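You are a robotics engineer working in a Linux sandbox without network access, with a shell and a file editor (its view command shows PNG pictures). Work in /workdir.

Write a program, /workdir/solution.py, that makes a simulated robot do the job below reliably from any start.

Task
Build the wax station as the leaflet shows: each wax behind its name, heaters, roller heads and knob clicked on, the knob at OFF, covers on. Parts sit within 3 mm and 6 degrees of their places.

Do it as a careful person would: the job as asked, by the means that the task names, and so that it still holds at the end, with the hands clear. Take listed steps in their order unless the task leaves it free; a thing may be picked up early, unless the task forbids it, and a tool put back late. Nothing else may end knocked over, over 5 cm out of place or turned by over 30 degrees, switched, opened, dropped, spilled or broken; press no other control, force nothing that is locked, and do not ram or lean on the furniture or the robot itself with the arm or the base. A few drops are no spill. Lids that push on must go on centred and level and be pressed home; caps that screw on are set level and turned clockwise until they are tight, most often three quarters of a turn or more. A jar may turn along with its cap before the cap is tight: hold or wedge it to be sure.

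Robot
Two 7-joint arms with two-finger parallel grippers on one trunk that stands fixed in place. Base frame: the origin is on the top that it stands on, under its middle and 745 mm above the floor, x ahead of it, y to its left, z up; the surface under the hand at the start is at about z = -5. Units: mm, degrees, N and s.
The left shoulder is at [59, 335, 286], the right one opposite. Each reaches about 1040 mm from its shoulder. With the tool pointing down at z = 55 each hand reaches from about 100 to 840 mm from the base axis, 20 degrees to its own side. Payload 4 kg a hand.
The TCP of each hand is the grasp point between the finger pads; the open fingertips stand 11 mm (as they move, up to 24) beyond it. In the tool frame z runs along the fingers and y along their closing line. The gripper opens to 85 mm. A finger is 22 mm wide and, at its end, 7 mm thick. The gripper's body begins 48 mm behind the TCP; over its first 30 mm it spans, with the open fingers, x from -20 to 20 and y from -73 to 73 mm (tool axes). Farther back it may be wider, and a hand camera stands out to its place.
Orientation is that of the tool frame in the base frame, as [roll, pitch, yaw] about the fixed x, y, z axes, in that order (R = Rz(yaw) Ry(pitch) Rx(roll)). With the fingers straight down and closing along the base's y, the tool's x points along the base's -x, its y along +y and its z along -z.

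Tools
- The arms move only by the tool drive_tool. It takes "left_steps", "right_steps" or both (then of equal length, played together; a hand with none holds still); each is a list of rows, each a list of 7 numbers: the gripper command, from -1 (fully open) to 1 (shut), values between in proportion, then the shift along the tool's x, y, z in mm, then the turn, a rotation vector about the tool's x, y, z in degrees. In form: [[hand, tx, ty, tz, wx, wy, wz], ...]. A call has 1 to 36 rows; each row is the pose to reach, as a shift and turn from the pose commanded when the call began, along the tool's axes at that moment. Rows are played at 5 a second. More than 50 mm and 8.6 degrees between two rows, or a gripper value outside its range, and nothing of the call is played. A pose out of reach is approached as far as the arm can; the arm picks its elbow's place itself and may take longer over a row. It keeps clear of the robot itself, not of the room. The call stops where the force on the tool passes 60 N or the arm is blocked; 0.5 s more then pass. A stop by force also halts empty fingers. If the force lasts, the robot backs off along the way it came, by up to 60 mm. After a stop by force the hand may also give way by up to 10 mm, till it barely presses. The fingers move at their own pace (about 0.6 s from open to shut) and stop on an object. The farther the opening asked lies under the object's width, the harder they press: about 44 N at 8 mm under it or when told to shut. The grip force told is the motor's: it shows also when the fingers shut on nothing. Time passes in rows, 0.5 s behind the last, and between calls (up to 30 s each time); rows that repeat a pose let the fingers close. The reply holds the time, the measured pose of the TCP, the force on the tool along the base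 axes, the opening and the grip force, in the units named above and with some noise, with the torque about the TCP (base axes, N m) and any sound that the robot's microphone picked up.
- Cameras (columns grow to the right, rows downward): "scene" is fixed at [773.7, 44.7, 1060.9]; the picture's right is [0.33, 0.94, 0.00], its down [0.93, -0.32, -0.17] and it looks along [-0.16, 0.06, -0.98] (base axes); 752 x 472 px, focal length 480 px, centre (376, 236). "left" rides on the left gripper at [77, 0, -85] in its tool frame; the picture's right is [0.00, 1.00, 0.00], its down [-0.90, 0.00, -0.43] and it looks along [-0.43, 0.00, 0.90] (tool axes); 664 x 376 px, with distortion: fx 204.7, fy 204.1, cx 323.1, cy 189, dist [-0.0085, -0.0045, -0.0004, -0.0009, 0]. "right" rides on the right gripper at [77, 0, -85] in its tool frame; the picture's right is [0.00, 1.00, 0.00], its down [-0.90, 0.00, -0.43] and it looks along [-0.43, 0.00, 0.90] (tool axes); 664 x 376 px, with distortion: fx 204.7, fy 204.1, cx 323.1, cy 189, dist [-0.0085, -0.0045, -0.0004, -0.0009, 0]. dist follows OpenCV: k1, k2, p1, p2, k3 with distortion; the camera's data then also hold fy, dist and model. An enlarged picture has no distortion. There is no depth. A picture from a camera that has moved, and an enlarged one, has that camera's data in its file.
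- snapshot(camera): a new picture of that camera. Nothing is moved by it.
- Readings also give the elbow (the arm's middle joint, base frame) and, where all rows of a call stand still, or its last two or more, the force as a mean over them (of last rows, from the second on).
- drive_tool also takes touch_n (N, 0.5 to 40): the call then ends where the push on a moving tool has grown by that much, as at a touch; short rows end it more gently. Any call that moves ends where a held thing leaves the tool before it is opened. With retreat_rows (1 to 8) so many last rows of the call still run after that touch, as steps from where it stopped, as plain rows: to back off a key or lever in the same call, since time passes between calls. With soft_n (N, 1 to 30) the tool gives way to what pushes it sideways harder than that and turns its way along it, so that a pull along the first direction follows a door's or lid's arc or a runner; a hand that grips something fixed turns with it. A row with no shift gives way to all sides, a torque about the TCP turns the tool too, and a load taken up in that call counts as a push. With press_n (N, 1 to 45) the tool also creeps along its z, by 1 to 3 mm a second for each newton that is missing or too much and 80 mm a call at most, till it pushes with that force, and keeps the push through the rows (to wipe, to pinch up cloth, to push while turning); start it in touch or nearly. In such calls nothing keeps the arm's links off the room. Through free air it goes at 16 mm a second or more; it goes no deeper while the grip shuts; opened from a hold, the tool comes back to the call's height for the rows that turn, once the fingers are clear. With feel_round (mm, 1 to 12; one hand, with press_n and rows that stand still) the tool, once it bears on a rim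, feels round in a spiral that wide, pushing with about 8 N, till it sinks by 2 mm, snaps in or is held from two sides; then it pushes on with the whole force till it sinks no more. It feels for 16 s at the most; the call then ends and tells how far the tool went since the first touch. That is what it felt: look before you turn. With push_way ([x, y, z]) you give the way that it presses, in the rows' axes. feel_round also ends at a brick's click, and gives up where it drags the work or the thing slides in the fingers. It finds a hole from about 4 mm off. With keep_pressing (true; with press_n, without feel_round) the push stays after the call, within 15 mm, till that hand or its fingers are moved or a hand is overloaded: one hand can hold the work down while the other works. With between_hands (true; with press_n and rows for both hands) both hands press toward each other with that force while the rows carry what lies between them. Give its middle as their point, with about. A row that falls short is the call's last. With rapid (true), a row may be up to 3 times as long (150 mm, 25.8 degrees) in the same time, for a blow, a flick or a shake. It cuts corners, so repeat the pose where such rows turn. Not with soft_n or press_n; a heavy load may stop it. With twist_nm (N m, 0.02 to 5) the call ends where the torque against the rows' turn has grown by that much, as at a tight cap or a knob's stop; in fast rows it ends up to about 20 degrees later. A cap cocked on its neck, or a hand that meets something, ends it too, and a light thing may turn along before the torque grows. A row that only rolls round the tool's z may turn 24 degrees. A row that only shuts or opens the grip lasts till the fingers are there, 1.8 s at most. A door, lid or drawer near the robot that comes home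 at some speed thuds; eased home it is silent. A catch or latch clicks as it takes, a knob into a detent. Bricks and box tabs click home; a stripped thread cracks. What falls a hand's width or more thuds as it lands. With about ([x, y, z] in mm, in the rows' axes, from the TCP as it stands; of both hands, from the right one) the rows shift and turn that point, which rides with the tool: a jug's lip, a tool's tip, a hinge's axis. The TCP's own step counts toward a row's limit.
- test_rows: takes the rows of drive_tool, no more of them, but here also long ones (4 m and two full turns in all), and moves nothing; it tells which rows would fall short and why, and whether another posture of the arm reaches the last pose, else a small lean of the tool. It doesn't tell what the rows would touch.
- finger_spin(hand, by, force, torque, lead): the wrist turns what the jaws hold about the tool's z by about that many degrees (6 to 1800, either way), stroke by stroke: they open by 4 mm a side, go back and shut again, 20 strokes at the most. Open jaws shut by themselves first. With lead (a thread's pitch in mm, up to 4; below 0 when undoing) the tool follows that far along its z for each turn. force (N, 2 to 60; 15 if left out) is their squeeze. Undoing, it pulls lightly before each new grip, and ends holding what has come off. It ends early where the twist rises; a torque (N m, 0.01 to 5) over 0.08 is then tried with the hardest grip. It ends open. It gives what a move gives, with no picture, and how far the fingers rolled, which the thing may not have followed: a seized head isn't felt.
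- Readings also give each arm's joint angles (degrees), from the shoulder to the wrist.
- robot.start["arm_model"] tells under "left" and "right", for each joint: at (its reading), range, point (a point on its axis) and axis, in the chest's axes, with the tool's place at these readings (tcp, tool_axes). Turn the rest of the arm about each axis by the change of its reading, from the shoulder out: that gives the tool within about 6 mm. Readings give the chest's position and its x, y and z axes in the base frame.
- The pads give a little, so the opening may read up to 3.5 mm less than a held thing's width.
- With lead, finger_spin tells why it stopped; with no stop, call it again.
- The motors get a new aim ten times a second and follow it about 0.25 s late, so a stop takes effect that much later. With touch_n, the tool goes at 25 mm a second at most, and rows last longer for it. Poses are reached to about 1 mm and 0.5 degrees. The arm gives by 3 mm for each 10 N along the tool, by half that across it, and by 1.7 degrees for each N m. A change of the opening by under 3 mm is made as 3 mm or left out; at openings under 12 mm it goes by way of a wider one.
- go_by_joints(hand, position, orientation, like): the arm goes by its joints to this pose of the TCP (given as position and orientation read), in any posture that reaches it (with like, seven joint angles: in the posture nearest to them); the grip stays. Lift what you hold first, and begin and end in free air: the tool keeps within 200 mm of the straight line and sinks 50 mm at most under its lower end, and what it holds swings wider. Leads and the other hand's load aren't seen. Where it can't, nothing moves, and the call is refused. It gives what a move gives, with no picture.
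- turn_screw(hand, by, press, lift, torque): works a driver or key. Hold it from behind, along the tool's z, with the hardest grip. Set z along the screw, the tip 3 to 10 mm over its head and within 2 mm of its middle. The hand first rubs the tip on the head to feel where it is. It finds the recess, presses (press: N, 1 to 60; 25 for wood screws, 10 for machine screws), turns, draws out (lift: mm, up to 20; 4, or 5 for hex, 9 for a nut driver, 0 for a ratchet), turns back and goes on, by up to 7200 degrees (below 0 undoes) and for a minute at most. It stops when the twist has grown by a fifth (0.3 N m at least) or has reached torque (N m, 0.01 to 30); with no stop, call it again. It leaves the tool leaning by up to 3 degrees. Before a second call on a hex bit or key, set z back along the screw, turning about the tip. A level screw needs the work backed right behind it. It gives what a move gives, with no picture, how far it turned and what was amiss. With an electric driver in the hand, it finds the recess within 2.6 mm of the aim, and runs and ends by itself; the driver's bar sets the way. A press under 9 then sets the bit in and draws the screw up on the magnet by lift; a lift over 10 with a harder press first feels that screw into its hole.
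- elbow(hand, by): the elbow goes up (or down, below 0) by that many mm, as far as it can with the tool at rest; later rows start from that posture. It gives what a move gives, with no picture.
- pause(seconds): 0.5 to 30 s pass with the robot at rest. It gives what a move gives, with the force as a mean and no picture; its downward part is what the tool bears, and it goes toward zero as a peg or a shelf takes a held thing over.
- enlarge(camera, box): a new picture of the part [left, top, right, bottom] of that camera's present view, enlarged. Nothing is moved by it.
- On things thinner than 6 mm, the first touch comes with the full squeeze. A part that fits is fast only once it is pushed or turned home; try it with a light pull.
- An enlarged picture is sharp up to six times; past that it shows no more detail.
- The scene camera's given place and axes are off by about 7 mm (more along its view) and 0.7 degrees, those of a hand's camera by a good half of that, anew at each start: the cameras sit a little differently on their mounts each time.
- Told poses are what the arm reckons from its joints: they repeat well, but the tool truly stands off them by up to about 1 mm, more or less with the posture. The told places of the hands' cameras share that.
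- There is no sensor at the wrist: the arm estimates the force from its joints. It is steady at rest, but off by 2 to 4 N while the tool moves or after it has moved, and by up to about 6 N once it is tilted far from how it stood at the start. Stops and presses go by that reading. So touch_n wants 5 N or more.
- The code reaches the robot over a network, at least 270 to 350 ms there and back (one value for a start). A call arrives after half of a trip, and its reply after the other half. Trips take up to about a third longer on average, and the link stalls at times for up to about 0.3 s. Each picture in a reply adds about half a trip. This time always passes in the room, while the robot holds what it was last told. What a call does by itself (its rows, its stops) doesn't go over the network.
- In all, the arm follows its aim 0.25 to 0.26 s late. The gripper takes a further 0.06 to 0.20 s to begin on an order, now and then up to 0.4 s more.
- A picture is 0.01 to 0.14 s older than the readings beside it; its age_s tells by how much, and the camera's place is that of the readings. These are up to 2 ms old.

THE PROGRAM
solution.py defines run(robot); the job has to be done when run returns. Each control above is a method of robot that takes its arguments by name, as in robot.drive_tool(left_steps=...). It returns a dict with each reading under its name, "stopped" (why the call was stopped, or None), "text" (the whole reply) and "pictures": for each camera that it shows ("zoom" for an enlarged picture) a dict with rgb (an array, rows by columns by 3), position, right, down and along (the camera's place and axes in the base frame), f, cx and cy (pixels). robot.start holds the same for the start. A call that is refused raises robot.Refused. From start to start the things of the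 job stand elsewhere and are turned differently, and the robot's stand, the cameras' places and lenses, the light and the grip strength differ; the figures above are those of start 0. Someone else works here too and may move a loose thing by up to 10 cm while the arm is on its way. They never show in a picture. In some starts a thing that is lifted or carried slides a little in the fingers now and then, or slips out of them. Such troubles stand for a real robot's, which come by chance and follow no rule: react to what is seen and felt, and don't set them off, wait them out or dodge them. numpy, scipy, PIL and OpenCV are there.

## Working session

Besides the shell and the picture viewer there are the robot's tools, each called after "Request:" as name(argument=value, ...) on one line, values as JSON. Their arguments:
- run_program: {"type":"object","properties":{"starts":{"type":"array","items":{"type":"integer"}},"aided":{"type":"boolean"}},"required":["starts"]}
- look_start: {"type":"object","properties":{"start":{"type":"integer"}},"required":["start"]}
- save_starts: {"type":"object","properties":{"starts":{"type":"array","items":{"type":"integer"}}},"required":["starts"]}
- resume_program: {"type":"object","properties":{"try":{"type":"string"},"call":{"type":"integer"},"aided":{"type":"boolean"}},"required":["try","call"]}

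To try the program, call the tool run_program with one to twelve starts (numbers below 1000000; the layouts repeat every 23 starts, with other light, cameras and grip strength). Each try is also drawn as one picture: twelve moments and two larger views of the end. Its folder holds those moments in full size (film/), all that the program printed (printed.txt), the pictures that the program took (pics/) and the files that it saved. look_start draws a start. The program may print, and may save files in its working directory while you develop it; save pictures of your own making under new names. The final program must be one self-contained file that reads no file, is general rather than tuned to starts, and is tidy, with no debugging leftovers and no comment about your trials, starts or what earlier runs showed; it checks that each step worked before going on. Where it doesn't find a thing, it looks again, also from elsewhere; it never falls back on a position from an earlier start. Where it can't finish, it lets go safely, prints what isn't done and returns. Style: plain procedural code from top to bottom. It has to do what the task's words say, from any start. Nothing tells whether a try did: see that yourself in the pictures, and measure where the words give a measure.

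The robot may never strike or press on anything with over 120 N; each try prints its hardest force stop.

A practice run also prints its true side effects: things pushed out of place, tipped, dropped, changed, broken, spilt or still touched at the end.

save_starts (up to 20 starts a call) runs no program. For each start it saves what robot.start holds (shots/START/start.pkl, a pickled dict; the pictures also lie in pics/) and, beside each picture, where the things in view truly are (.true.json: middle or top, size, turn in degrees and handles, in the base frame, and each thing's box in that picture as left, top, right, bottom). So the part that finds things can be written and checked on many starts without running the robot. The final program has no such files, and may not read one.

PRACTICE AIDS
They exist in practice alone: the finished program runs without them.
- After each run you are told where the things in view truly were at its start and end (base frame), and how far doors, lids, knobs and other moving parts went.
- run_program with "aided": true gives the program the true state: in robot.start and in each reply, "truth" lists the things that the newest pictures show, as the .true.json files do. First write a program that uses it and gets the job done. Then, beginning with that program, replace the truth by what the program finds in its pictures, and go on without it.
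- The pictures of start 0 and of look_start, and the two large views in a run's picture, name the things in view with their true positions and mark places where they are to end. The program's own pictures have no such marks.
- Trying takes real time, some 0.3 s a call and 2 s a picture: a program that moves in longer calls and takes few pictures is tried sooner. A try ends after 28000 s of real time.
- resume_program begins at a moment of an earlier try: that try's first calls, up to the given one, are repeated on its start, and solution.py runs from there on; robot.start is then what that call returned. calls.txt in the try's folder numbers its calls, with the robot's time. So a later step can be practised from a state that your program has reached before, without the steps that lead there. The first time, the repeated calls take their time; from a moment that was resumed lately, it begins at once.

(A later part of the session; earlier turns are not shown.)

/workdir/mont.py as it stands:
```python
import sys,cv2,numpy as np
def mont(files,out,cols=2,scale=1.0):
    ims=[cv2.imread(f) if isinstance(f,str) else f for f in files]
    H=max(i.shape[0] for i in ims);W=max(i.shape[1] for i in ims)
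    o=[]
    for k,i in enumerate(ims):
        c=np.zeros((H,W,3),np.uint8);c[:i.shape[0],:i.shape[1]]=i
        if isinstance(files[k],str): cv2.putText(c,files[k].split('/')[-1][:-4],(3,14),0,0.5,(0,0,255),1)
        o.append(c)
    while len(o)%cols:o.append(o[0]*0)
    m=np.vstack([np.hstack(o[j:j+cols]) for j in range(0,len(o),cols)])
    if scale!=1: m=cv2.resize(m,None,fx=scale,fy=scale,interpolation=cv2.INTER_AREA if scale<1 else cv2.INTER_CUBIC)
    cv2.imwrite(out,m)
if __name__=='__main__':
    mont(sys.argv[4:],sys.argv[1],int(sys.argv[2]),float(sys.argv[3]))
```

```bash
cd /workdir && cat dev/util.py dev/core0.py dev/m_cal.py dev/m_room.py; ls runs dev
```

```text
import os
os.environ['OPENBLAS_NUM_THREADS']='1'
import pickle,glob,sys,json,time,os
import numpy as np
np.set_printoptions(precision=2,suppress=True,linewidth=170)
sys.path.insert(0,'/workdir')
from mont import mont
for _f in sorted(glob.glob('/workdir/src/*.py')): exec(compile(open(_f).read(),_f,'exec'))
CAM0=shift(77,0,-85)@turn([0,-25.5,0])@turn([0,0,90])
def oldviews(run):
    L=pickle.load(open(glob.glob(f'/workdir/runs/{run}*/log.pkl')[0],'rb'));out=[]
    for n,kw,r in L:
        if n=='enlarge':
            v=make_view(r['pictures']['zoom']);h=kw['camera']
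            v.update(hand=h,tool=r['tool'].get(h),tools=r['tool'],width=r['width'].get(h),widths=r['width'],truth=r.get('truth'));out.append(v)
    return out
def draw(v,items,blockers=None,up=1):
    im=cv2.resize(v['rgb'][...,::-1],None,fx=up,fy=up,interpolation=cv2.INTER_CUBIC).copy()
    for sh,T in items:
        o=outline_in(v,sh,T,NO_BOXES if blockers is None else blockers)
        for p in o[1]:
            q=((p+.5)*up-.5).round().astype(int); im[q[1],q[0]]=(255,255,0)
            if up>1: cv2.circle(im,tuple(map(int,q)),1,(255,255,0),-1)
    return im
def drawboxes(im,v,boxes,col=(0,255,255)):
    for b in boxes:
        C=np.array(list(itertools.product((-1,1),repeat=3)))
        P=(C*b[3,:3])@b[:3,:3].T+b[:3,3];uv,d=project(v,P)
        for i in range(8):
            for j in range(i):
                if np.abs(C[i]-C[j]).sum()==2 and d[i]>5 and d[j]>5: cv2.line(im,tuple(map(int,uv[i])),tuple(map(int,uv[j])),col,1,cv2.LINE_AA)
    return im
def shapefit(build,par,free,obs,reaches,spread=(3,3,3,2,2,2),blk=None,quiet=False):
    """obs: list of [views, pose]; refines par[free] and poses"""
    from scipy.spatial import cKDTree
    for reach in reaches:
        sh=build(par);shs=[build({**par,k:par[k]+.02}) for k in free]
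        Hs=np.eye(len(free))*1;gs=np.zeros(len(free));qs=[]
        for n,o in enumerate(obs):
            B=NO_BOXES if blk is None else blk[n]
            if len(o)<3:o.append(o[1])
            o[1],q=fit(o[0],sh,o[2],spread,reach,B,slack=.01 if len(o[0])==1 else .3,start=o[1]);qs.append(q)
            nv=len(o[0]);N=len(free)+6+3*nv
            H=np.diag(np.r_[np.zeros(len(free)),1/np.square(spread),np.full(3*nv,1/.3**2)]);g=np.zeros(N)
            Rw=np.kron(np.eye(2),o[2][:3,:3]);a=len(free)
            H[a:a+6,a:a+6]=Rw.T@H[a:a+6,a:a+6]@Rw;g[a:a+6]=-H[a:a+6,a:a+6]@step_between(o[2],o[1])
            for k,v in enumerate(o[0]):
                m=match_edges(v,sh,o[1],reach,B)
                if m is None: continue
                miss=edge_misses(v,m,o[1]);flat=(m['goal']-v['centre'])/v['f']
                push=np.c_[m['normals'],-(m['normals']*flat).sum(1)]@v['pose'][:3,:3].T;po=push@o[1][:3,:3]
                J=np.zeros((len(miss),N))
                for i,s in enumerate(shs):
                    P,D=edge_samples(s,.5)[:2]
                    if 'tree' not in s: s['tree']=cKDTree(P)
                    j=s['tree'].query(m['own'])[1];e=P[j]-m['own'];e-=D[j]*(e*D[j]).sum(1)[:,None];e[norm(e,axis=1)>.1]=0
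                    J[:,i]=(e*po).sum(1)/.02
                J[:,a:a+3]=po;J[:,a+3:a+6]=np.radians(np.cross(m['own'],po));J[:,a+6+3*k:a+9+3*k]=push
                w=m['sure']*m['length']/10/(.01+(.4/m['scale'])**2)/(1+(miss/(.6*np.maximum(reach,2/m['scale'])))**2)**2
                H+=J.T@(J*w[:,None]);g+=J.T@(miss*w)
            K=H[:a,a:]@inv(H[a:,a:]);Hs+=H[:a,:a]-K@H[a:,:a];gs+=g[:a]-K@g[a:]
        d=np.linalg.solve(Hs,gs);sd=np.sqrt(np.diag(inv(Hs)))
        for k,x in zip(free,d):par[k]+=x
    print('q',np.round(qs,2));print({k:(round(float(par[k]),2),round(float(s),2)) for k,s in zip(free,sd)})
    return par
import time, pickle, json, os
import numpy as np, cv2
from scipy.spatial.transform import Rotation as Rot
S={}
LOG=[]
def rot(v): return Rot.from_rotvec(v,degrees=True).as_matrix()
def frame(p=(0,0,0),R=np.eye(3)):
    T=np.eye(4);T[:3,:3]=R;T[:3,3]=p;return T
inv=np.linalg.inv
def down(yaw,tilt=0):
    # yaw 0: camera on the robot's side
    return rot([0,0,yaw])@np.diag([-1.,1,-1])@rot([0,tilt,0])
def init(robot):
    S.update(robot=robot,last=robot.start,grip={'left':-1,'right':-1})
    LOG.append(('start',{},robot.start))
def call(name,**kw):
    t=time.time()
    r=getattr(S['robot'],name)(**kw)
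    if 'left_position' in r: S['last']=r
    if 'truth' in r: S['truth']=r['truth']
    q=dict(r); q['tool']={h:tool(h) for h in ('left','right')}; q['width']={h:S['last'][h+'_width'] for h in ('left','right')}; q['real']=time.time()-t
    LOG.append((name,kw,q))
    return r
def tool(h):
    r=S['last'];return frame(r[h+'_position'],Rot.from_euler('xyz',r[h+'_orientation'],degrees=True).as_matrix())
def rows_to(h,T,mm=40,deg=8,hold=1):
    D=inv(tool(h))@T;v=Rot.from_matrix(D[:3,:3]).as_rotvec(degrees=True)
    n=int(max(1,np.ceil(np.linalg.norm(D[:3,3])/mm),np.ceil(np.linalg.norm(v)/deg)))
    return [[S['grip'][h],*map(float,D[:3,3]*k/n),*map(float,v*k/n)] for k in list(range(1,n+1))+[n]*hold]
def move(h,T,mm=40,deg=8,hold=1,**kw):
    r=call('drive_tool',**{h+'_steps':rows_to(h,T,mm,deg,hold)},**kw)
    E=inv(T)@tool(h)
    print('move',h,np.round(T[:3,3],1),'err',np.round(E[:3,3],1),np.round(Rot.from_matrix(E[:3,:3]).as_rotvec(degrees=True),2),'F',r[h+'_wrist_force'],'w',r[h+'_width'],r['stopped'],'t %.1f real %.1f'%(r['time_s'],LOG[-1][2]['real']))
    return r
def jaws(h,w):
    S['grip'][h]=float(np.clip(1-2*w/85,-1,1))
    r=call('drive_tool',**{h+'_steps':[[S['grip'][h],0,0,0,0,0,0]]*2})
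    print('jaws',w,r[h+'_width'],r[h+'_finger_force'],r[h+'_wrist_force']);return r
CAM=frame([77,0,-85],np.array([[0,1,0],[-.9026,0,-.4305],[-.4305,0,.9026]]).T)
def zoom(h,p,rad):
    c=S['robot'].start['pictures'][h]
    C=tool(h)@CAM if h!='scene' else frame(c['position'],np.array([c['right'],c['down'],c['along']]).T)
    q=inv(C)@np.r_[p,1];u=c['cx']+c['f']*q[0]/q[2];v=c['cy']+c['f']*q[1]/q[2];r=max(c['f']*rad/q[2],31)
    H,W=c['rgb'].shape[:2];a=r*W/H
    u=np.clip(u,a,W-a);v=np.clip(v,r,H-r)
    return call('enlarge',camera=h,box=[int(u-a),int(v-r),int(u+a),int(v+r)])
def view(h,p,yaw,tilt,d,rad,off=8):
    R=down(yaw,tilt)
    ray=CAM[:3,:3]@np.array([0,-np.sin(np.radians(off)),np.cos(np.radians(off))])
    move(h,frame(np.array(p)-R@(CAM[:3,3]+ray*d),R))
    return zoom(h,p,rad)
def save(): pickle.dump(LOG,open('log.pkl','wb'))
__name__='x'
exec(open('dev/m_base.py').read())
p,P=pickle.load(open('dev/base.pkl','rb'));sh=build(p)
M=[match_edges(v,sh,T,.6,NO_BOXES) for v,T in zip(V,P)]
B0=shift(503,-65,20)@turn([0,0,85.7])
W=[np.sqrt(m['sure']*m['length']/10*(abs(edge_misses(v,m,T))<.4)*(m['own'][:,2]>0))/.05 for v,m,T in zip(V,M,P)]
def res(x,sa=.3,sb=.06):
    Bp=nudged(B0,x[:6]);r=[x[3:5]/.1,x[6:18]/np.tile([4,4,4,.4,.4,.4],2),x[18:30]/np.tile(SI,2)]
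    for k,(v,m) in enumerate(zip(V,M)):
        n=x[30+6*k:36+6*k];c=x[6:12] if v['hand']=='left' else x[12:18];I=x[18:24] if v['hand']=='left' else x[24:30]
        w=dict(v,pose=nudged(nudged(v['told'],c),n))
        g=(m['goal']-v['centre'])/v['f'];g=g*(1+I[0]/100)*[1,1+I[1]/100]*(1+I[2]/100*(g*g).sum(1))[:,None]+I[3:5]/204
        e=edge_misses(w,dict(m,goal=g*v['f']+v['centre']),Bp)
        r+=[n/[sa,sa,sa,sb,sb,sb],e*W[k]]
    return np.concatenate(r)
for SI in ([1e-4]*6,[1,1e-4,1e-4,3,3,1],[1,1,1,3,3,1]):
    s=least_squares(res,np.zeros(30+6*len(V)));x=s.x
    sd=np.sqrt(np.diag(inv(s.jac.T@s.jac)))
    print('cost',s.cost,nudged(B0,x[:6])[:3,3]);print(x.reshape(-1,6)[:5]);print(sd[:30].reshape(-1,6));print(x[30:].reshape(-1,6).std(0))
print(x[30:].reshape(-1,6))
exec(open('dev/util.py').read())
ids=sorted(int(x) for x in os.listdir('shots'));out={};ims=[];ST={}
for i in ids:
    st=pickle.load(open(f'shots/{i}/start.pkl','rb'));v=make_view(st['pictures']['scene'])
    hsv=cv2.cvtColor(v['smooth']/255,cv2.COLOR_RGB2HSV)
    m=((hsv[...,0]>200)&(hsv[...,0]<250)&(hsv[...,1]>.2)).astype('u1');m=cv2.morphologyEx(m,cv2.MORPH_CLOSE,np.ones((3,3)))
    n,L,S_,Cn=cv2.connectedComponentsWithStats(m);best=(0,)
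    seeds=on_level(v,Cn[1:][S_[1:,4]>30],22)
    for a in range(0,360,3):
        R=turn([0,0,a]);G=(seeds[:,None,None]-carry(R,[(x,LABEL_Y,0) for x in POCKETS])[:,None]+grid((3,3,0),(3,3,1))).reshape(-1,3)
        c=np.array([500,0,22]);sc=edge_scores([v],SHAPES['dock'],shift(c)@R,G-c,3)
        if sc.max()>best[0]:best=(sc.max(),shift(G[sc.argmax()])@R)
    th=[t for c in ('scene',) for t in json.load(open(f'shots/{i}/pics/000_{c}.true.json'))['things']]
    z=[t['foot_top_z'][0] for t in th if t['name']=='roller head'][0]+20
    T,q=fit([v],SHAPES['dock'],shift(0,0,z-22)@best[1],(5,5,.1,.03,.03,2),5,slack=.01);out[i]=T
    print(i,T[:3,3].round(),round(heading(T[:3,0]),1),round(best[0],2),round(q,2))
    Xg,Yg=np.meshgrid(np.arange(-750,800,2.5),np.arange(620,-220,-2.5))
    P=carry(T,np.dstack([Xg,Yg,Xg*0-20]));im=sampled(v['rgb'],project(v,P)[0])[...,::-1].copy()
    for x in range(-700,800,100):
        for y in range(-200,620,100): cv2.circle(im,(int((x+750)/2.5),int((620-y)/2.5)),1 if x or y else 4,(0,0,255),-1)
    cv2.putText(im,str(i),(5,330),0,.7,(0,0,255),2);ims.append(im)
    pts=[('mat',carry(T,p)) for p in[(0,80,-20),(-100,-90,-20),(100,80,-20)]]+[('wood',carry(T,p)) for p in[(0,-160,-28),(-250,200,-28),(500,250,-28)]]+[('dock',carry(T,(185,-10,0))),('cloth',carry(T,(600,-30,0)))]
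    for t in th:
        if t['tilt']==0 and t['name']!='cartridge heater': pts.append((t['name'][:10],np.r_[t['centre'][:2],t['foot_top_z'][1]-3]))
        elif t['name']=='cartridge heater' and t['tilt']: pts.append(('heater',np.r_[t['centre'][:2],t['foot_top_z'][1]]))
    for c in ('scene','left','right'):
        w=make_view(st['pictures'][c]);hs=cv2.cvtColor(w['smooth']/255,cv2.COLOR_RGB2HSV)
        for n,p in pts:
            u=project(w,p)[0]
            if in_picture(w,u) and (c=='scene' or u[1]<210) and hs[int(u[1]),int(u[0]),2]>.22: ST.setdefault(n,[]).append(hs[int(u[1]),int(u[0])])
for n,a in ST.items(): print(n,len(a),*[np.percentile(np.array(a)[:,k],[10,25,50,75,90]).round(2 if k else 0) for k in range(3)])
pickle.dump(out,open('dev/docks.pkl','wb'))
mont([ims[k] for k in (1,2,3,5,6,7,8,10,11,13,17,18)],'pics/a.png',3,1)
dev:
ba0.py
base.pkl
cal19.pkl
core0.py
docks.pkl
m_arm.py
m_base.py
m_body.py
m_cal.py
m_leaf.py
m_parts.py
m_room.py
util.py

runs:
003_start19
004_start19
005_start19
006_start19
007_start19
```

View /workdir/start0/pics/000_scene.png

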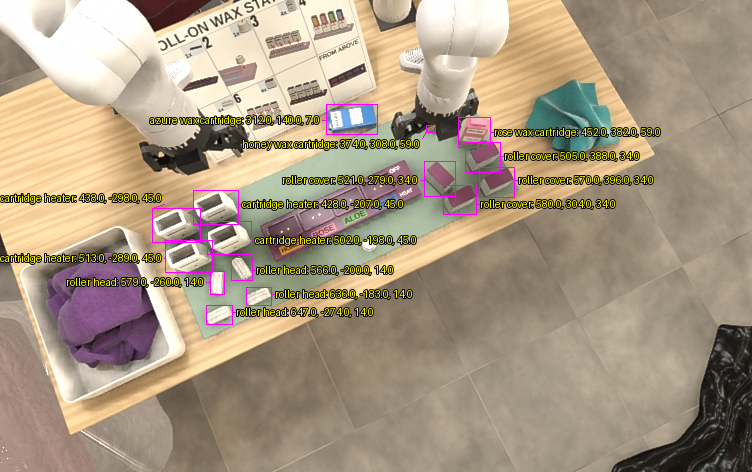

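```bash
cd /workdir && cat solution.py; cat runs/007_start19/printed.txt | head -120; ls pics; python3 -c "
import json
for t in json.load(open('shots/19/pics/000_scene.true.json'))['things']: print(t)"
```

```text
import time, pickle, json, os
import numpy as np, cv2
from scipy.spatial.transform import Rotation as Rot
S={}
LOG=[]
def rot(v): return Rot.from_rotvec(v,degrees=True).as_matrix()
def frame(p=(0,0,0),R=np.eye(3)):
    T=np.eye(4);T[:3,:3]=R;T[:3,3]=p;return T
inv=np.linalg.inv
def down(yaw,tilt=0):
    # yaw 0: camera on the robot's side
    return rot([0,0,yaw])@np.diag([-1.,1,-1])@rot([0,tilt,0])
def init(robot):
    S.update(robot=robot,last=robot.start,grip={'left':-1,'right':-1})
    LOG.append(('start',{},robot.start))
def call(name,**kw):
    t=time.time()
    r=getattr(S['robot'],name)(**kw)
    if 'left_position' in r: S['last']=r
    if 'truth' in r: S['truth']=r['truth']
    q=dict(r); q['tool']={h:tool(h) for h in ('left','right')}; q['width']={h:S['last'][h+'_width'] for h in ('left','right')}; q['real']=time.time()-t
    LOG.append((name,kw,q))
    return r
def tool(h):
    r=S['last'];return frame(r[h+'_position'],Rot.from_euler('xyz',r[h+'_orientation'],degrees=True).as_matrix())
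def rows_to(h,T,mm=40,deg=8,hold=1):
    D=inv(tool(h))@T;v=Rot.from_matrix(D[:3,:3]).as_rotvec(degrees=True)
    n=int(max(1,np.ceil(np.linalg.norm(D[:3,3])/mm),np.ceil(np.linalg.norm(v)/deg)))
    return [[S['grip'][h],*map(float,D[:3,3]*k/n),*map(float,v*k/n)] for k in list(range(1,n+1))+[n]*hold]
def move(h,T,mm=40,deg=8,hold=1,**kw):
    r=call('drive_tool',**{h+'_steps':rows_to(h,T,mm,deg,hold)},**kw)
    E=inv(T)@tool(h)
    print('move',h,np.round(T[:3,3],1),'err',np.round(E[:3,3],1),np.round(Rot.from_matrix(E[:3,:3]).as_rotvec(degrees=True),2),'F',r[h+'_wrist_force'],'w',r[h+'_width'],r['stopped'],'t %.1f real %.1f'%(r['time_s'],LOG[-1][2]['real']))
    return r
def jaws(h,w):
    S['grip'][h]=float(np.clip(1-2*w/85,-1,1))
    r=call('drive_tool',**{h+'_steps':[[S['grip'][h],0,0,0,0,0,0]]*2})
    print('jaws',w,r[h+'_width'],r[h+'_finger_force'],r[h+'_wrist_force']);return r
CAM=frame([77,0,-85],np.array([[0,1,0],[-.9026,0,-.4305],[-.4305,0,.9026]]).T)
def zoom(h,p,rad):
    c=S['robot'].start['pictures'][h]
    C=tool(h)@CAM if h!='scene' else frame(c['position'],np.array([c['right'],c['down'],c['along']]).T)
    q=inv(C)@np.r_[p,1];u=c['cx']+c['f']*q[0]/q[2];v=c['cy']+c['f']*q[1]/q[2];r=max(c['f']*rad/q[2],31)
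    H,W=c['rgb'].shape[:2];a=r*W/H
    u=np.clip(u,a,W-a);v=np.clip(v,r,H-r)
    return call('enlarge',camera=h,box=[int(u-a),int(v-r),int(u+a),int(v+r)])
def view(h,p,yaw,tilt,d,rad,off=8):
    R=down(yaw,tilt)
    ray=CAM[:3,:3]@np.array([0,-np.sin(np.radians(off)),np.cos(np.radians(off))])
    move(h,frame(np.array(p)-R@(CAM[:3,3]+ray*d),R))
    return zoom(h,p,rad)
def save(): pickle.dump(LOG,open('log.pkl','wb'))
B0=frame([503.13,-67.35,19.37],rot([0,0,85.76]))
def at(x,y,z): return (B0@[x,y,z,1])[:3]
def extra(r): print('    EXTRA',{k:v for k,v in r.items() if not k.startswith(('left_','right_','chest','text','truth','pictures','time_s'))})
def fine(h,T,n=3):
    for i in range(n): r=move(h,T,hold=0)
def pic(h): call('enlarge',camera=h,box=[172,130,474,301])
def rel(h,dz,n=1,hold=0,**kw):
    r=call('drive_tool',**{h+'_steps':[[S['grip'][h],0,0,dz*min(k,n)/n,0,0,0] for k in range(1,n+1+hold)]},**kw)
    print('rel',dz,kw,r[h+'_position'],r[h+'_orientation'],'F',r[h+'_wrist_force'],r[h+'_width'],r['time_s']);extra(r);return r
def pick(h,p,yaw,w,tw):
    move(h,frame([p[0],p[1],230],down(yaw)));jaws(h,w);pic(h)
    fine(h,frame(np.array(p)+[0,0,45],down(yaw)),2);pic(h)
    fine(h,frame(p,down(yaw)),2);extra(jaws(h,tw));pic(h)
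    move(h,frame([p[0],p[1],240],down(yaw)),mm=25);pic(h)
def place(h,p,yaw,up,w):
    move(h,frame([p[0],p[1],240],down(yaw)),mm=30);pic(h)
    fine(h,frame(np.array(p)+[0,0,up+4],down(yaw)),4);pic(h)
    print('seat z',p[2])
    rel(h,up+6,n=int(np.ceil((up+6)/3)),touch_n=7);pic(h)
    rel(h,0,4,press_n=12);rel(h,0,4,press_n=25);rel(h,0,4,press_n=40);pic(h)
    rel(h,-1,1,2);rel(h,-2,1,2)
    extra(jaws(h,w));move(h,frame([p[0],p[1],240],down(yaw)));pic(h)
def run(robot):
    init(robot)
    try:
        move('right',frame([450,-480,300],down(-90)))
        for i in range(4):
            r=call('pause',seconds=.5);print(r['left_position'],r['left_orientation'],r['right_position'],r['right_orientation'])
            p=call('snapshot',camera='left')['pictures']['left'];print('   ',p['position'],p['along'])
        h='left'
        pick(h,[605.64,-7.77,29],-7.5,45,0)
        place(h,at(166,-8,29.6),85.76,10,40)
        r=call('elbow',hand=h,by=100);print(r['left_joint angles'],r['left_elbow'],r['time_s']);extra(r)
        move('left',frame([450,400,300],down(90)))
        h='right'
        pick(h,[449.99,-383.31,84.4-8],85.77-180,52,0)
        place(h,at(-114,0,77),85.76-180,12,55)
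        move('right',frame([450,-480,300],down(-90)))
        h='left'
        pick(h,[476.93,246.26,104.4-2],-33.77+180,45,0)
        place(h,at(-114,0,103+6),85.76,79,45)
        move('left',frame([450,400,300],down(90)))
    finally: save()
    print(' '*3000)
move right [ 450. -480.  300.] err [-0.1  0.5 -0.4] [-0.1  0.1  0.2] F [-0.4, 0.6, 0.2] w 85.1 None t 3.3 real 1.9
[426.8, 170.8, 340.2] [-180.0, 0.0, 179.9] [450.5, -479.8, 300.2] [-180.0, -0.1, 89.9]
    [350.1 170.3 425.3] [ 4.305e-01 -8.000e-04 -9.026e-01]
[426.8, 170.8, 340.2] [-180.0, 0.0, 179.9] [450.5, -479.8, 300.2] [-180.0, -0.1, 89.9]
    [350.1 170.3 425.3] [ 4.305e-01 -8.000e-04 -9.025e-01]
[426.8, 170.8, 340.2] [-180.0, 0.0, 179.9] [450.5, -479.8, 300.2] [-180.0, -0.1, 89.9]
    [350.1 170.3 425.3] [ 4.305e-01 -8.000e-04 -9.026e-01]
[426.8, 170.8, 340.2] [-180.0, 0.0, 179.9] [450.5, -479.8, 300.2] [-180.0, -0.1, 89.9]
    [350.1 170.3 425.3] [ 4.305e-01 -8.000e-04 -9.026e-01]
move left [605.6  -7.8 230. ] err [-0.2  0.5 -0.1] [ 0.2 -0.1 -0.2] F [0.2, 0.6, -1.1] w 85.1 None t 12.9 real 1.6
jaws 45 45.1 0.0 [0.2, 0.7, -1.1]
move left [605.6  -7.8  74. ] err [-0.5  0.4 -0.6] [-0.4 -0.1  0.2] F [0.3, 0.2, -0.9] w 45.1 None t 16.6 real 1.0
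move left [605.6  -7.8  74. ] err [ 0.2 -0.2 -0.1] [0.1 0.  0.2] F [0.5, 0.4, -1.4] w 45.1 None t 17.6 real 0.6
move left [605.6  -7.8  29. ] err [0.1 0.5 0.6] [ 0.1 -0.  -0.3] F [1.4, 0.3, -2.2] w 45.1 None t 19.4 real 0.9
move left [605.6  -7.8  29. ] err [ 0.7 -0.7 -0.5] [0.1 0.  0.2] F [2.1, 0.7, -2.3] w 45.1 None t 20.4 real 0.8
jaws 0 26.9 45.3 [2.0, 0.7, -2.2]
    EXTRA {'stopped': None, "left joints allow a turn about the tool's z of": [40.0, -360.0]}
move left [605.6  -7.8 240. ] err [-0.3 -0.3  0.2] [ 0.1  0.1 -0.3] F [-0.4, 0.0, 0.2] w 26.9 None t 25.2 real 3.6
move left [523.4  97.6 240. ] err [-0.5 -1.  -0.3] [ 0.   -0.2   0.16] F [1.1, 0.0, -2.4] w 26.9 None t 29.1 real 3.9
move left [523.4  97.6  63. ] err [ 0.7 -0.3  0.1] [ 0.2  -0.2   0.26] F [1.0, 0.6, -1.0] w 26.9 None t 31.4 real 2.3
move left [523.4  97.6  63. ] err [-0.5  0.8 -0. ] [ 0.    0.3  -0.24] F [0.7, -0.2, -1.1] w 26.9 None t 32.4 real 1.1
move left [523.4  97.6  63. ] err [-0.3 -0.2  0.1] [-0.1   0.3  -0.24] F [0.2, 0.1, -1.2] w 26.9 None t 33.4 real 1.0
move left [523.4  97.6  63. ] err [ 0.2 -0.   0.1] [ 0.1  -0.6   0.26] F [0.8, 0.7, -1.1] w 26.9 None t 34.4 real 1.0
seat z 48.97
rel 16 {'touch_n': 7} [523.3, 97.1, 50.6] [-179.9, 0.5, -94.5] F [0.7, 1.3, 0.3] 26.9 36.9
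    EXTRA {'stopped': "stopped in row 6 (left hand): the force on the tool changed by as much as was asked; the commanded pose now lies on the row's line, as far along as the tool got", "left joints allow a turn about the tool's z of": [150.0, -290.0], 'stopped in row 6 (left hand)': "the force on the tool changed by as much as was asked; the commanded pose now lies on the row's line, as far along as the tool got"}
rel 0 {'press_n': 12} [523.3, 96.9, 50.4] [-179.9, 0.5, -94.5] F [-3.2, 3.5, 12.9] 26.9 39.0
    EXTRA {'stopped': None, "left joints allow a turn about the tool's z of": [150.0, -290.0]}
rel 0 {'press_n': 25} [523.4, 96.8, 50.3] [-179.9, 0.5, -94.5] F [-7.6, 4.7, 25.5] 26.9 40.6
    EXTRA {'stopped': None, "left joints allow a turn about the tool's z of": [150.0, -290.0]}
rel 0 {'press_n': 40} [523.5, 95.9, 43.1] [-179.7, 0.4, -94.5] F [-10.0, 5.8, 36.0] 26.9 42.2
    EXTRA {'stopped': None, "left joints allow a turn about the tool's z of": [150.0, -290.0]}
rel -1 {} [523.6, 95.9, 43.1] [-179.7, 0.3, -94.5] F [-10.2, 5.1, 36.7] 26.9 44.1
    EXTRA {'stopped': None, "left joints allow a turn about the tool's z of": [150.0, -290.0]}
rel -2 {} [523.6, 95.9, 43.1] [-179.7, 0.3, -94.5] F [-8.5, 4.1, 30.8] 26.9 45.5
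    EXTRA {'stopped': None, "left joints allow a turn about the tool's z of": [150.0, -290.0]}
jaws 40 39.7 0.0 [0.1, -0.4, -0.3]
    EXTRA {'stopped': None, "left joints allow a turn about the tool's z of": [150.0, -290.0]}
move left [523.4  97.6 240. ] err [-1.3 -0.7 16.2] [-0.5   0.   -0.24] F [0.1, 0.1, -1.6] w 39.7 None t 49.6 real 1.4
[18.7, 33.3, -12.8, 77.2, 7.2, 70.7, 62.1] [280.1, 261.1, 638.1] 51.1
    EXTRA {'stopped': None, 'left hand out of reach, approached as far as the arm can': 'row 1'}
move left [450. 400. 300.] err [-0.4 -0.2 -0.4] [ 0.1 -0.1  0.2] F [0.5, -1.6, -1.5] w 39.7 None t 53.9 real 1.7
move right [ 450.  -383.3  230. ] err [-0.1 -0.4 -0.4] [-0.1  -0.2  -0.03] F [-1.4, -0.1, -1.3] w 85.1 None t 55.5 real 1.1
jaws 52 52.0 0.0 [-1.5, 0.2, -1.4]
move right [ 450.  -383.3  121.4] err [0.9 0.3 0.3] [-0.   -0.1  -0.03] F [-1.2, -0.4, 0.8] w 52.0 None t 59.0 real 0.9
move right [ 450.  -383.3  121.4] err [-0.8 -0.  -0.1] [-0.1  -0.1  -0.03] F [-1.3, -0.2, 1.1] w 52.0 None t 60.0 real 0.8
move right [ 450.  -383.3   76.4] err [ 0.7 -0.3  0.3] [0.3  0.3  0.07] F [-0.4, -0.2, -0.1] w 52.0 None t 61.6 real 0.9
move right [ 450.  -383.3   76.4] err [-0.1 -0.3 -0.8] [-0.1  -0.1   0.17] F [-0.9, -0.4, -0.8] w 52.0 None t 62.7 real 0.7
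jaws 0 38.1 45.7 [-0.9, -0.8, -1.0]
    EXTRA {'stopped': None, "right joints allow a turn about the tool's z of": [330.0, -140.0]}
move right [ 450.  -383.3  240. ] err [-0.  -0.3  0.1] [-0.1   0.   -0.33] F [-0.4, -1.1, -1.7] w 38.1 None t 67.2 real 3.4
move right [ 494.7 -181.   240. ] err [-0.   0.6  0.4] [-0.    0.2   0.16] F [-1.0, -0.6, -0.7] w 38.1 None t 70.0 real 2.8
move right [ 494.7 -181.   112.4] err [-0.3 -0.4 -0.7] [-0.1   0.1   0.16] F [0.0, -0.3, -0.6] w 38.1 None t 72.1 real 2.0
move right [ 494.7 -181.   112.4] err [-0.4 -0.3  0.3] [ 0.1  -0.4  -0.34] F [0.0, -1.0, -0.7] w 38.1 None t 73.1 real 1.0
move right [ 494.7 -181.   112.4] err [-0.2  0.7 -0.3] [-0.    0.1   0.16] F [-0.9, -0.4, -1.5] w 38.1 None t 74.1 real 1.1
move right [ 494.7 -181.   112.4] err [ 0.1 -0.   0.1] [-0.    0.1   0.16] F [-0.6, -0.5, -1.3] w 38.1 None t 75.1 real 1.0
seat z 96.37
rel 18 {'touch_n': 7} [494.6, -181.3, 98.3] [179.7, 0.0, 85.6] F [1.2, -1.6, 0.7] 38.1 77.7
    EXTRA {'stopped': "stopped in row 6 (right hand): the force on the tool changed by as much as was asked; the commanded pose now lies on the row's line, as far along as the tool got", "right joints allow a turn about the tool's z of": [300.0, -160.0], 'stopped in row 6 (right hand)': "the force on the tool changed by as much as was asked; the commanded pose now lies on the row's line, as far along as the tool got"}
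rel 0 {'press_n': 12} [495.0, -180.9, 98.2] [179.7, 0.1, 85.6] F [-1.1, -2.6, 10.7] 38.1 79.8
    EXTRA {'stopped': None, "right joints allow a turn about the tool's z of": [300.0, -160.0]}
rel 0 {'press_n': 25} [495.3, -180.4, 97.8] [179.8, 0.3, 85.6] F [-4.5, -4.3, 24.6] 38.1 81.4
    EXTRA {'stopped': None, "right joints allow a turn about the tool's z of": [300.0, -160.0]}
rel 0 {'press_n': 40} [495.2, -181.5, 97.2] [179.8, 0.1, 85.7] F [-9.5, -7.9, 39.7] 38.1 83.0
    EXTRA {'stopped': None, "right joints allow a turn about the tool's z of": [300.0, -160.0], 'heard': 'snap'}
rel -1 {} [495.2, -181.4, 97.2] [179.8, 0.1, 85.7] F [-8.6, -7.5, 37.4] 38.1 84.8
    EXTRA {'stopped': None, "right joints allow a turn about the tool's z of": [300.0, -160.0]}
rel -2 {} [495.3, -181.4, 97.2] [179.8, 0.1, 85.7] F [-7.7, -7.0, 33.4] 38.1 86.2
    EXTRA {'stopped': None, "right joints allow a turn about the tool's z of": [300.0, -160.0]}
jaws 55 54.7 0.1 [-1.5, -0.1, 0.6]
    EXTRA {'stopped': None, "right joints allow a turn about the tool's z of": [300.0, -160.0]}
move right [ 494.7 -181.   240. ] err [ 0.3 -0.7 15.7] [ 0.1   0.1  -0.34] F [0.7, 0.8, 0.6] w 54.7 None t 89.9 real 1.3
move right [ 450. -480.  300.] err [-0.2 -1.3  0.7] [ 0.1  0.2 -0. ] F [0.1, 0.7, -0.5] w 54.7 None t 93.1 real 1.8
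move left [476.9 246.3 230. ] err [ 0.5  0.3 -0.5] [-0.1   0.1  -0.07] F [1.5, 0.2, -1.2] w 39.7 None t 95.7 real 1.8
jaws 45 44.8 0.1 [1.7, 0.0, -1.2]
move left [476.9 246.3 147.4] err [ 0.1 -0.2  0. ] [-0.2  -0.    0.03] F [0.6, -0.2, 0.7] w 44.8 None t 99.0 real 1.0
move left [476.9 246.3 147.4] err [ 0.1  0.  -0.4] [0.3  0.   0.13] F [0.7, -0.1, 0.0] w 44.8 None t 100.0 real 0.8
move left [476.9 246.3 102.4] err [-0.4  0.1  0.5] [ 0.3  -0.1   0.03] F [0.0, 0.2, 0.6] w 44.8 None t 101.6 real 0.9
move left [476.9 246.3 102.4] err [ 0.3 -1.1 -0.2] [-0.2   0.1   0.03] F [-0.3, 0.7, -0.4] w 44.8 None t 102.6 real 0.6
jaws 0 24.0 45.6 [0.0, 0.8, -0.3]
    EXTRA {'stopped': None, "left joints allow a turn about the tool's z of": [210.0, -260.0]}
move left [476.9 246.3 240. ] err [ 0.1 -0.5 -0.5] [-0.2   0.1   0.03] F [1.6, -1.0, -3.4] w 24.0 None t 106.9 real 3.0
move left [ 494.7 -181.   240. ] err [-311.8   35.1    0.7] [ 2.000e-02 -2.300e-01 -4.474e+01] F [1.1, 1.5, -2.0] w 0.0 stopped in row 5 (left hand): the held thing left the tool; the commanded pose is now the measured one t 108.8 real 1.9
move left [ 494.7 -181.   211.4] err [ 0.8 -0.2 -0.9] [-0.1  -0.1  -0.04] F [1.5, -0.1, 0.2] w 0.0 None t 112.1 real 2.4
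move left [ 494.7 -181.   211.4] err [-0.5  0.1  0.2] [ 0.   -0.   -0.04] F [1.5, -0.6, 0.3] w 0.0 None t 113.1 real 0.9
move left [ 494.7 -181.   211.4] err [-0.4  0.   0.6] [-0.1  -0.1  -0.04] F [1.5, -0.3, -0.3] w 0.0 None t 114.1 real 0.7
move left [ 494.7 -181.   211.4] err [ 0.6  0.6 -0.4] [-0.1  -0.1  -0.04] F [1.7, 0.0, 0.2] w 0.0 None t 115.1 real 0.7
seat z 128.37
rel 85 {'touch_n': 7} [495.0, -181.3, 126.4] [-179.9, -0.2, -94.2] F [1.0, 0.4, 0.0] 0.0 122.2
    EXTRA {'stopped': None, "left joints allow a turn about the tool's z of": [150.0, -230.0]}
rel 0 {'press_n': 12} [494.7, -181.3, 106.5] [-179.9, -0.2, -94.2] F [2.2, -0.1, 0.5] 0.0 124.2
    EXTRA {'stopped': None, "left joints allow a turn about the tool's z of": [150.0, -230.0]}
rel 0 {'press_n': 25} [494.9, -182.2, 96.5] [-179.5, -0.6, -94.2] F [-4.1, 7.4, 18.9] 0.0 125.8
    EXTRA {'stopped': None, "left joints allow a turn about the tool's z of": [150.0, -230.0]}
rel 0 {'press_n': 40} [494.9, -182.3, 96.4] [-179.3, -1.0, -94.0] F [-10.2, 14.0, 39.0] 0.0 127.4
    EXTRA {'stopped': None, "left joints allow a turn about the tool's z of": [150.0, -230.0]}
rel -1 {} [495.0, -182.4, 96.3] [-179.3, -1.1, -94.1] F [-8.7, 12.8, 37.0] 0.0 129.3
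    EXTRA {'stopped': None, "left joints allow a turn about the tool's z of": [150.0, -230.0]}
rel -2 {} [495.0, -182.6, 96.2] [-179.3, -1.2, -94.1] F [-9.3, 12.7, 33.9] 0.0 130.7
    EXTRA {'stopped': None, "left joints allow a turn about the tool's z of": [150.0, -230.0]}
jaws 45 0.0 0.0 [3.0, -1.3, 1.0]
    EXTRA {'stopped': None, "left joints allow a turn about the tool's z of": [150.0, -230.0]}
move left [ 494.7 -181.   240. ] err [ 1.9 -1.4 37.3] [-1.   -0.4  -0.04] F [1.4, 1.1, -14.7] w 0.0 None t 138.9 real 4.5
move left [450. 400. 300.] err [  0.5  -0.5 -12.4] [0.2 0.6 0.3] F [1.7, -0.3, -15.1] w 0.0 None t 143.5 real 9.8
                                                                                                                                                                                                                                                                                                                                                                                                                                                                                                                                                                                                                                                                                                                                                                                                                                                                                                                                                                                                                                                                                                                                                                                                                                                                                                                                                                                                                                                                                                                                                                                                                                                                                                                                                                                                                                 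                                                                                                                                                                                                                                                                                                                                                                                                                                                                                                                                                                                                                                                                                                                                                                                                                                                                                                                                                                                                                                                                                                                                                                                                                                                                                       
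a.png
b.png
c.png
m0.png
m1.png
m2.png
m3.png
{'name': 'honey wax cartridge', 'centre': [330.0, 309.0, 48.0], 'size': [50.0, 24.0, 113.0], 'yaw': 69.0, 'tilt': 0, 'foot_top_z': [-9.0, 104.0], 'box': [446, 110, 472, 141]}
{'name': 'roller cover', 'centre': [627.0, 187.0, 30.0], 'size': [58.0, 32.0, 62.0], 'yaw': 86.0, 'tilt': 0, 'foot_top_z': [-1.0, 61.0], 'box': [438, 236, 469, 261]}
{'name': 'rose wax cartridge', 'centre': [477.0, 247.0, 56.0], 'size': [50.0, 24.0, 113.0], 'yaw': -34.0, 'tilt': 0, 'foot_top_z': [-1.0, 112.0], 'box': [446, 162, 466, 200]}
{'name': 'roller cover', 'centre': [642.0, 288.0, 30.0], 'size': [58.0, 32.0, 62.0], 'yaw': 35.0, 'tilt': 0, 'foot_top_z': [-1.0, 61.0], 'box': [479, 227, 512, 258]}
{'name': 'aloe wax cartridge', 'centre': [293.0, 211.0, 48.0], 'size': [50.0, 24.0, 113.0], 'yaw': -159.0, 'tilt': 0, 'foot_top_z': [-9.0, 104.0], 'box': [407, 104, 428, 143]}
{'name': 'roller cover', 'centre': [562.0, 192.0, 30.0], 'size': [58.0, 32.0, 62.0], 'yaw': 86.0, 'tilt': 0, 'foot_top_z': [-1.0, 61.0], 'box': [431, 210, 461, 236]}
{'name': 'azure wax cartridge', 'centre': [337.0, 136.0, 48.0], 'size': [50.0, 24.0, 113.0], 'yaw': 81.0, 'tilt': 0, 'foot_top_z': [-9.0, 104.0], 'box': [384, 131, 406, 162]}
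{'name': 'roller cover', 'centre': [569.0, 284.0, 30.0], 'size': [58.0, 32.0, 62.0], 'yaw': 86.0, 'tilt': 0, 'foot_top_z': [-1.0, 61.0], 'box': [467, 202, 499, 228]}
{'name': 'cartridge heater', 'centre': [469.0, -297.0, 18.0], 'size': [64.0, 38.0, 85.0], 'yaw': -4.0, 'tilt': 90, 'foot_top_z': [-1.0, 37.0], 'box': [216, 230, 259, 266]}
{'name': 'roller head', 'centre': [591.0, -301.0, 11.0], 'size': [49.0, 23.0, 23.0], 'yaw': 86.0, 'tilt': 0, 'foot_top_z': [-1.0, 22.0], 'box': [237, 291, 260, 305]}
{'name': 'cartridge heater', 'centre': [450.0, -383.0, 42.0], 'size': [64.0, 38.0, 85.0], 'yaw': 86.0, 'tilt': 0, 'foot_top_z': [-1.0, 84.0], 'box': [175, 232, 217, 263]}
{'name': 'roller head', 'centre': [576.0, -376.0, 11.0], 'size': [49.0, 23.0, 23.0], 'yaw': 43.0, 'tilt': 0, 'foot_top_z': [-1.0, 22.0], 'box': [204, 292, 227, 311]}
{'name': 'cartridge heater', 'centre': [382.0, -286.0, 42.0], 'size': [64.0, 38.0, 85.0], 'yaw': 86.0, 'tilt': 0, 'foot_top_z': [-1.0, 84.0], 'box': [224, 194, 251, 226]}
{'name': 'roller head', 'centre': [527.0, -297.0, 11.0], 'size': [49.0, 23.0, 23.0], 'yaw': 86.0, 'tilt': 0, 'foot_top_z': [-1.0, 22.0], 'box': [233, 264, 256, 279]}
{'name': 'cartridge heater', 'centre': [375.0, -378.0, 42.0], 'size': [64.0, 38.0, 85.0], 'yaw': 86.0, 'tilt': 0, 'foot_top_z': [-1.0, 84.0], 'box': [188, 208, 214, 234]}
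{'name': 'roller head', 'centre': [520.0, -388.0, 11.0], 'size': [49.0, 23.0, 23.0], 'yaw': 86.0, 'tilt': 0, 'foot_top_z': [-1.0, 22.0], 'box': [194, 273, 218, 287]}
```

```bash
cd /workdir && rm -f pics/a.png; python3 -c "
from mont import mont
mont([f'shots/{i}/pics/000_scene.png' for i in (3,6,7,9,17,21,22,14,18)],'pics/a.png',3,0.85)"; cat dev/m_leaf.py dev/m_parts.py; cat runs/007_start19/calls.txt | head -5; ls runs/007_start19
```

```text
exec(open('dev/util.py').read())
D=pickle.load(open('dev/docks.pkl','rb'))
pts={19:[(190,57),(380,28),None,(222,173)],15:[None,(621,153),(536,278),(422,172)],21:[None,(629,104),(529,272),(402,165)],9:[(179,93),(352,36),(376,145),(235,195)],13:[(141,82),(316,0),(358,102),None],16:[(63,188),(241,49),(321,143),(180,271)]}
V={i:make_view(pickle.load(open(f'shots/{i}/start.pkl','rb'))['pictures']['scene']) for i in pts}
def res(x):
    W,H,a=x[:3];r=[]
    for k,(i,c) in enumerate(pts.items()):
        T=D[i]@shift(x[3+3*k],x[4+3*k],-28)@turn([0,0,x[5+3*k]])@turn([-a,0,0])
        u=project(V[i],carry(T,[(-W/2,0,H),(W/2,0,H),(W/2,0,0),(-W/2,0,0)]))[0]
        r+=[u[j]-c[j] for j in range(4) if c[j]]
    return np.ravel(r)
s=least_squares(res,[450,300,25]+[0,220,0]*len(pts));print(s.x.reshape(-1,3),s.fun.std())
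exec(open('dev/util.py').read())
A=oldviews('005');B=oldviews('006')
C={'left':nudged(np.eye(4),np.array([-2.4,-3.35,4.07,.33,-.07,-.44])),'right':nudged(np.eye(4),np.array([1.29,2.22,3.51,.19,.08,.05]))}
B0=nudged(shift(503,-65,20)@turn([0,0,85.7]),np.array([-2.33,-.31,-.63,-.05,.01,.06]))
for v in A+B: v['pose']=v['told']@C[v['hand']]
Z0=-0.6
def plate(p): return make_shape([block(p['L'],p['W'],p['r'],-p['H'],0,p['cb'],p['c'],p['x'],p['y'])],[],[[ring(74,48,0,z,(k-1.5)*76) for z in(-1,12)] for k in range(4)])
def heater(p): return make_shape([block(p['L'],p['W'],p['r'],0,p['H'],p['cb'],p['c'])],[(ring(p['il'],p['iw'],0,p['H']),Z)]+on_both_faces(p['sl'],p['sh'],p['sz'],p['W']+p['d'])+on_both_faces(p['ll'],p['ll'],p['lz'],p['W']+p['d']))
def wax(p): return make_shape([block(p['L'],p['W'],p['r'],0,p['H'],p['cb'],0),block(p['nl'],p['nw'],p['nr'],p['H'],p['nh'],0,p['nc'])],on_both_faces(p['sl'],p['sh'],p['sz'],p['W']+p['d'])+on_both_faces(p['sl'],p['lh'],p['lz'],p['W']+p['d']))
def cover(p): return make_shape([block(p['L'],p['W'],p['r'],0,p['H'])])
def knob(p): return make_shape([[disc(p['D'],0),disc(p['D'],p['h1'])],[disc(p['d1'],p['h1']),disc(p['d2'],p['H']-p['c']),disc(p['d3'],p['H'])]],[(ring(p['pw'],p['pl'],0,p['H']+.1,0,p['py']),Z)])
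def head(p):
    cyl=[np.c_[np.full(13,x),r*np.cos(np.radians(np.arange(13)*15)),p['rz']+r*np.sin(np.radians(np.arange(13)*15))] for x,r in ((-p['rl']/2,p['rr']-1),(-p['rl']/2+1,p['rr']),(p['rl']/2-1,p['rr']),(p['rl']/2,p['rr']-1))]
    return make_shape([[ring(p['L'],p['W'],p['r'],0),ring(p['L'],p['W'],p['r'],p['h1']),ring(p['l2'],p['w2'],p['r2'],p['h2'])],cyl])
def go(build,p,items,views,show,fixed=()):
    obs=[];blk=[]
    for (x,y,yaw) in items:
        T=shift(x,y,Z0)@turn([0,0,yaw]) if np.isscalar(yaw) else yaw
        obs.append([views,T]);blk.append(joined([b[None] for b in ALL if norm(b[:2,3]-(x,y))>5]))
    p=shapefit(build,p,[k for k in p if k not in fixed],obs,[3,2,2,1.5,1,1,.7,.6,.6,.6],spread=(2,2,.01,.01,.01,1),blk=blk)
    for o in obs:print(o[1][:3,3],heading(o[1][:3,0]))
    return [draw(v,[(build(p),o[1]) for o in obs]) for v in show]
def bb(x,y,yaw,l,w,h): return box((-l/2,-w/2,0),(l/2,w/2,h),shift(x,y,0)@turn([0,0,yaw]))
ALL=joined([bb(450,-383,86,66,40,85),bb(382,-286,86,66,40,85),bb(375,-378,86,66,40,85),bb(469,-297,-4,66,87,38),bb(477,247,-34,52,26,113)]+[bb(x,y,a,60,34,62) for x,y,a in[(627,187,86),(642,288,35),(562,192,86),(569,284,86)]])
if __name__=='__main__':
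    ims=[]
    shapefit(plate,{'L':360,'W':90,'r':4.5,'H':20,'cb':3.5,'c':3.5,'x':18,'y':-10},['L','W','r','cb','c','x','y'],[[A[:15]+B[10:19],B0]],[1.5,1,1,.7,.6],spread=(.01,)*6,blk=[ALL])
    ims+=go(heater,{'L':64,'W':38,'r':7,'H':85,'cb':1.5,'c':1,'il':52,'iw':26,'sl':40,'sh':6,'sz':65,'d':.2,'ll':6,'lz':28},[(450,-383,86),(382,-286,86),(375,-378,86),(469,-297,shift(469,-297,Z0+19)@turn([0,0,-4])@turn([90,0,0])@shift(0,0,-42.5))],B[:5]+A[22:25],[B[1],B[4]])
    ims+=go(wax,{'L':50,'W':24,'r':4,'H':105,'cb':1,'nl':34,'nw':13,'nr':2,'nh':113,'nc':1,'sl':40,'sh':20,'sz':90,'d':.2,'lh':28,'lz':42},[(477,247,-34)],A[17:22],[A[18],A[19]])
    ims+=go(cover,{'L':58,'W':32,'r':4,'H':62},[(627,187,86),(642,288,35),(562,192,86),(569,284,86)],A[15:22],[A[15]])
    ims+=go(knob,{'D':30,'h1':4,'d1':26,'d2':24,'d3':22,'c':1,'H':19,'pw':2,'pl':10,'py':5},[(606,-7,-7)],A[:10]+A[12:14],[A[13],A[2]])
    ims+=go(head,{'L':49,'W':23,'r':4,'h1':10,'l2':46,'w2':16,'r2':3,'h2':18,'rl':42,'rr':5,'rz':18},[(591,-301,86)],B[4:10]+B[1:2],[B[5],B[9]])
    mont(ims,'pics/a.png',3,1)
1 3.3 s drive_tool
2 4.6 s pause
3 4.9 s snapshot
4 6.3 s pause
5 6.6 s snapshot
calls.txt
film
film.png
log.pkl
pics
printed.txt
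solution.py
```

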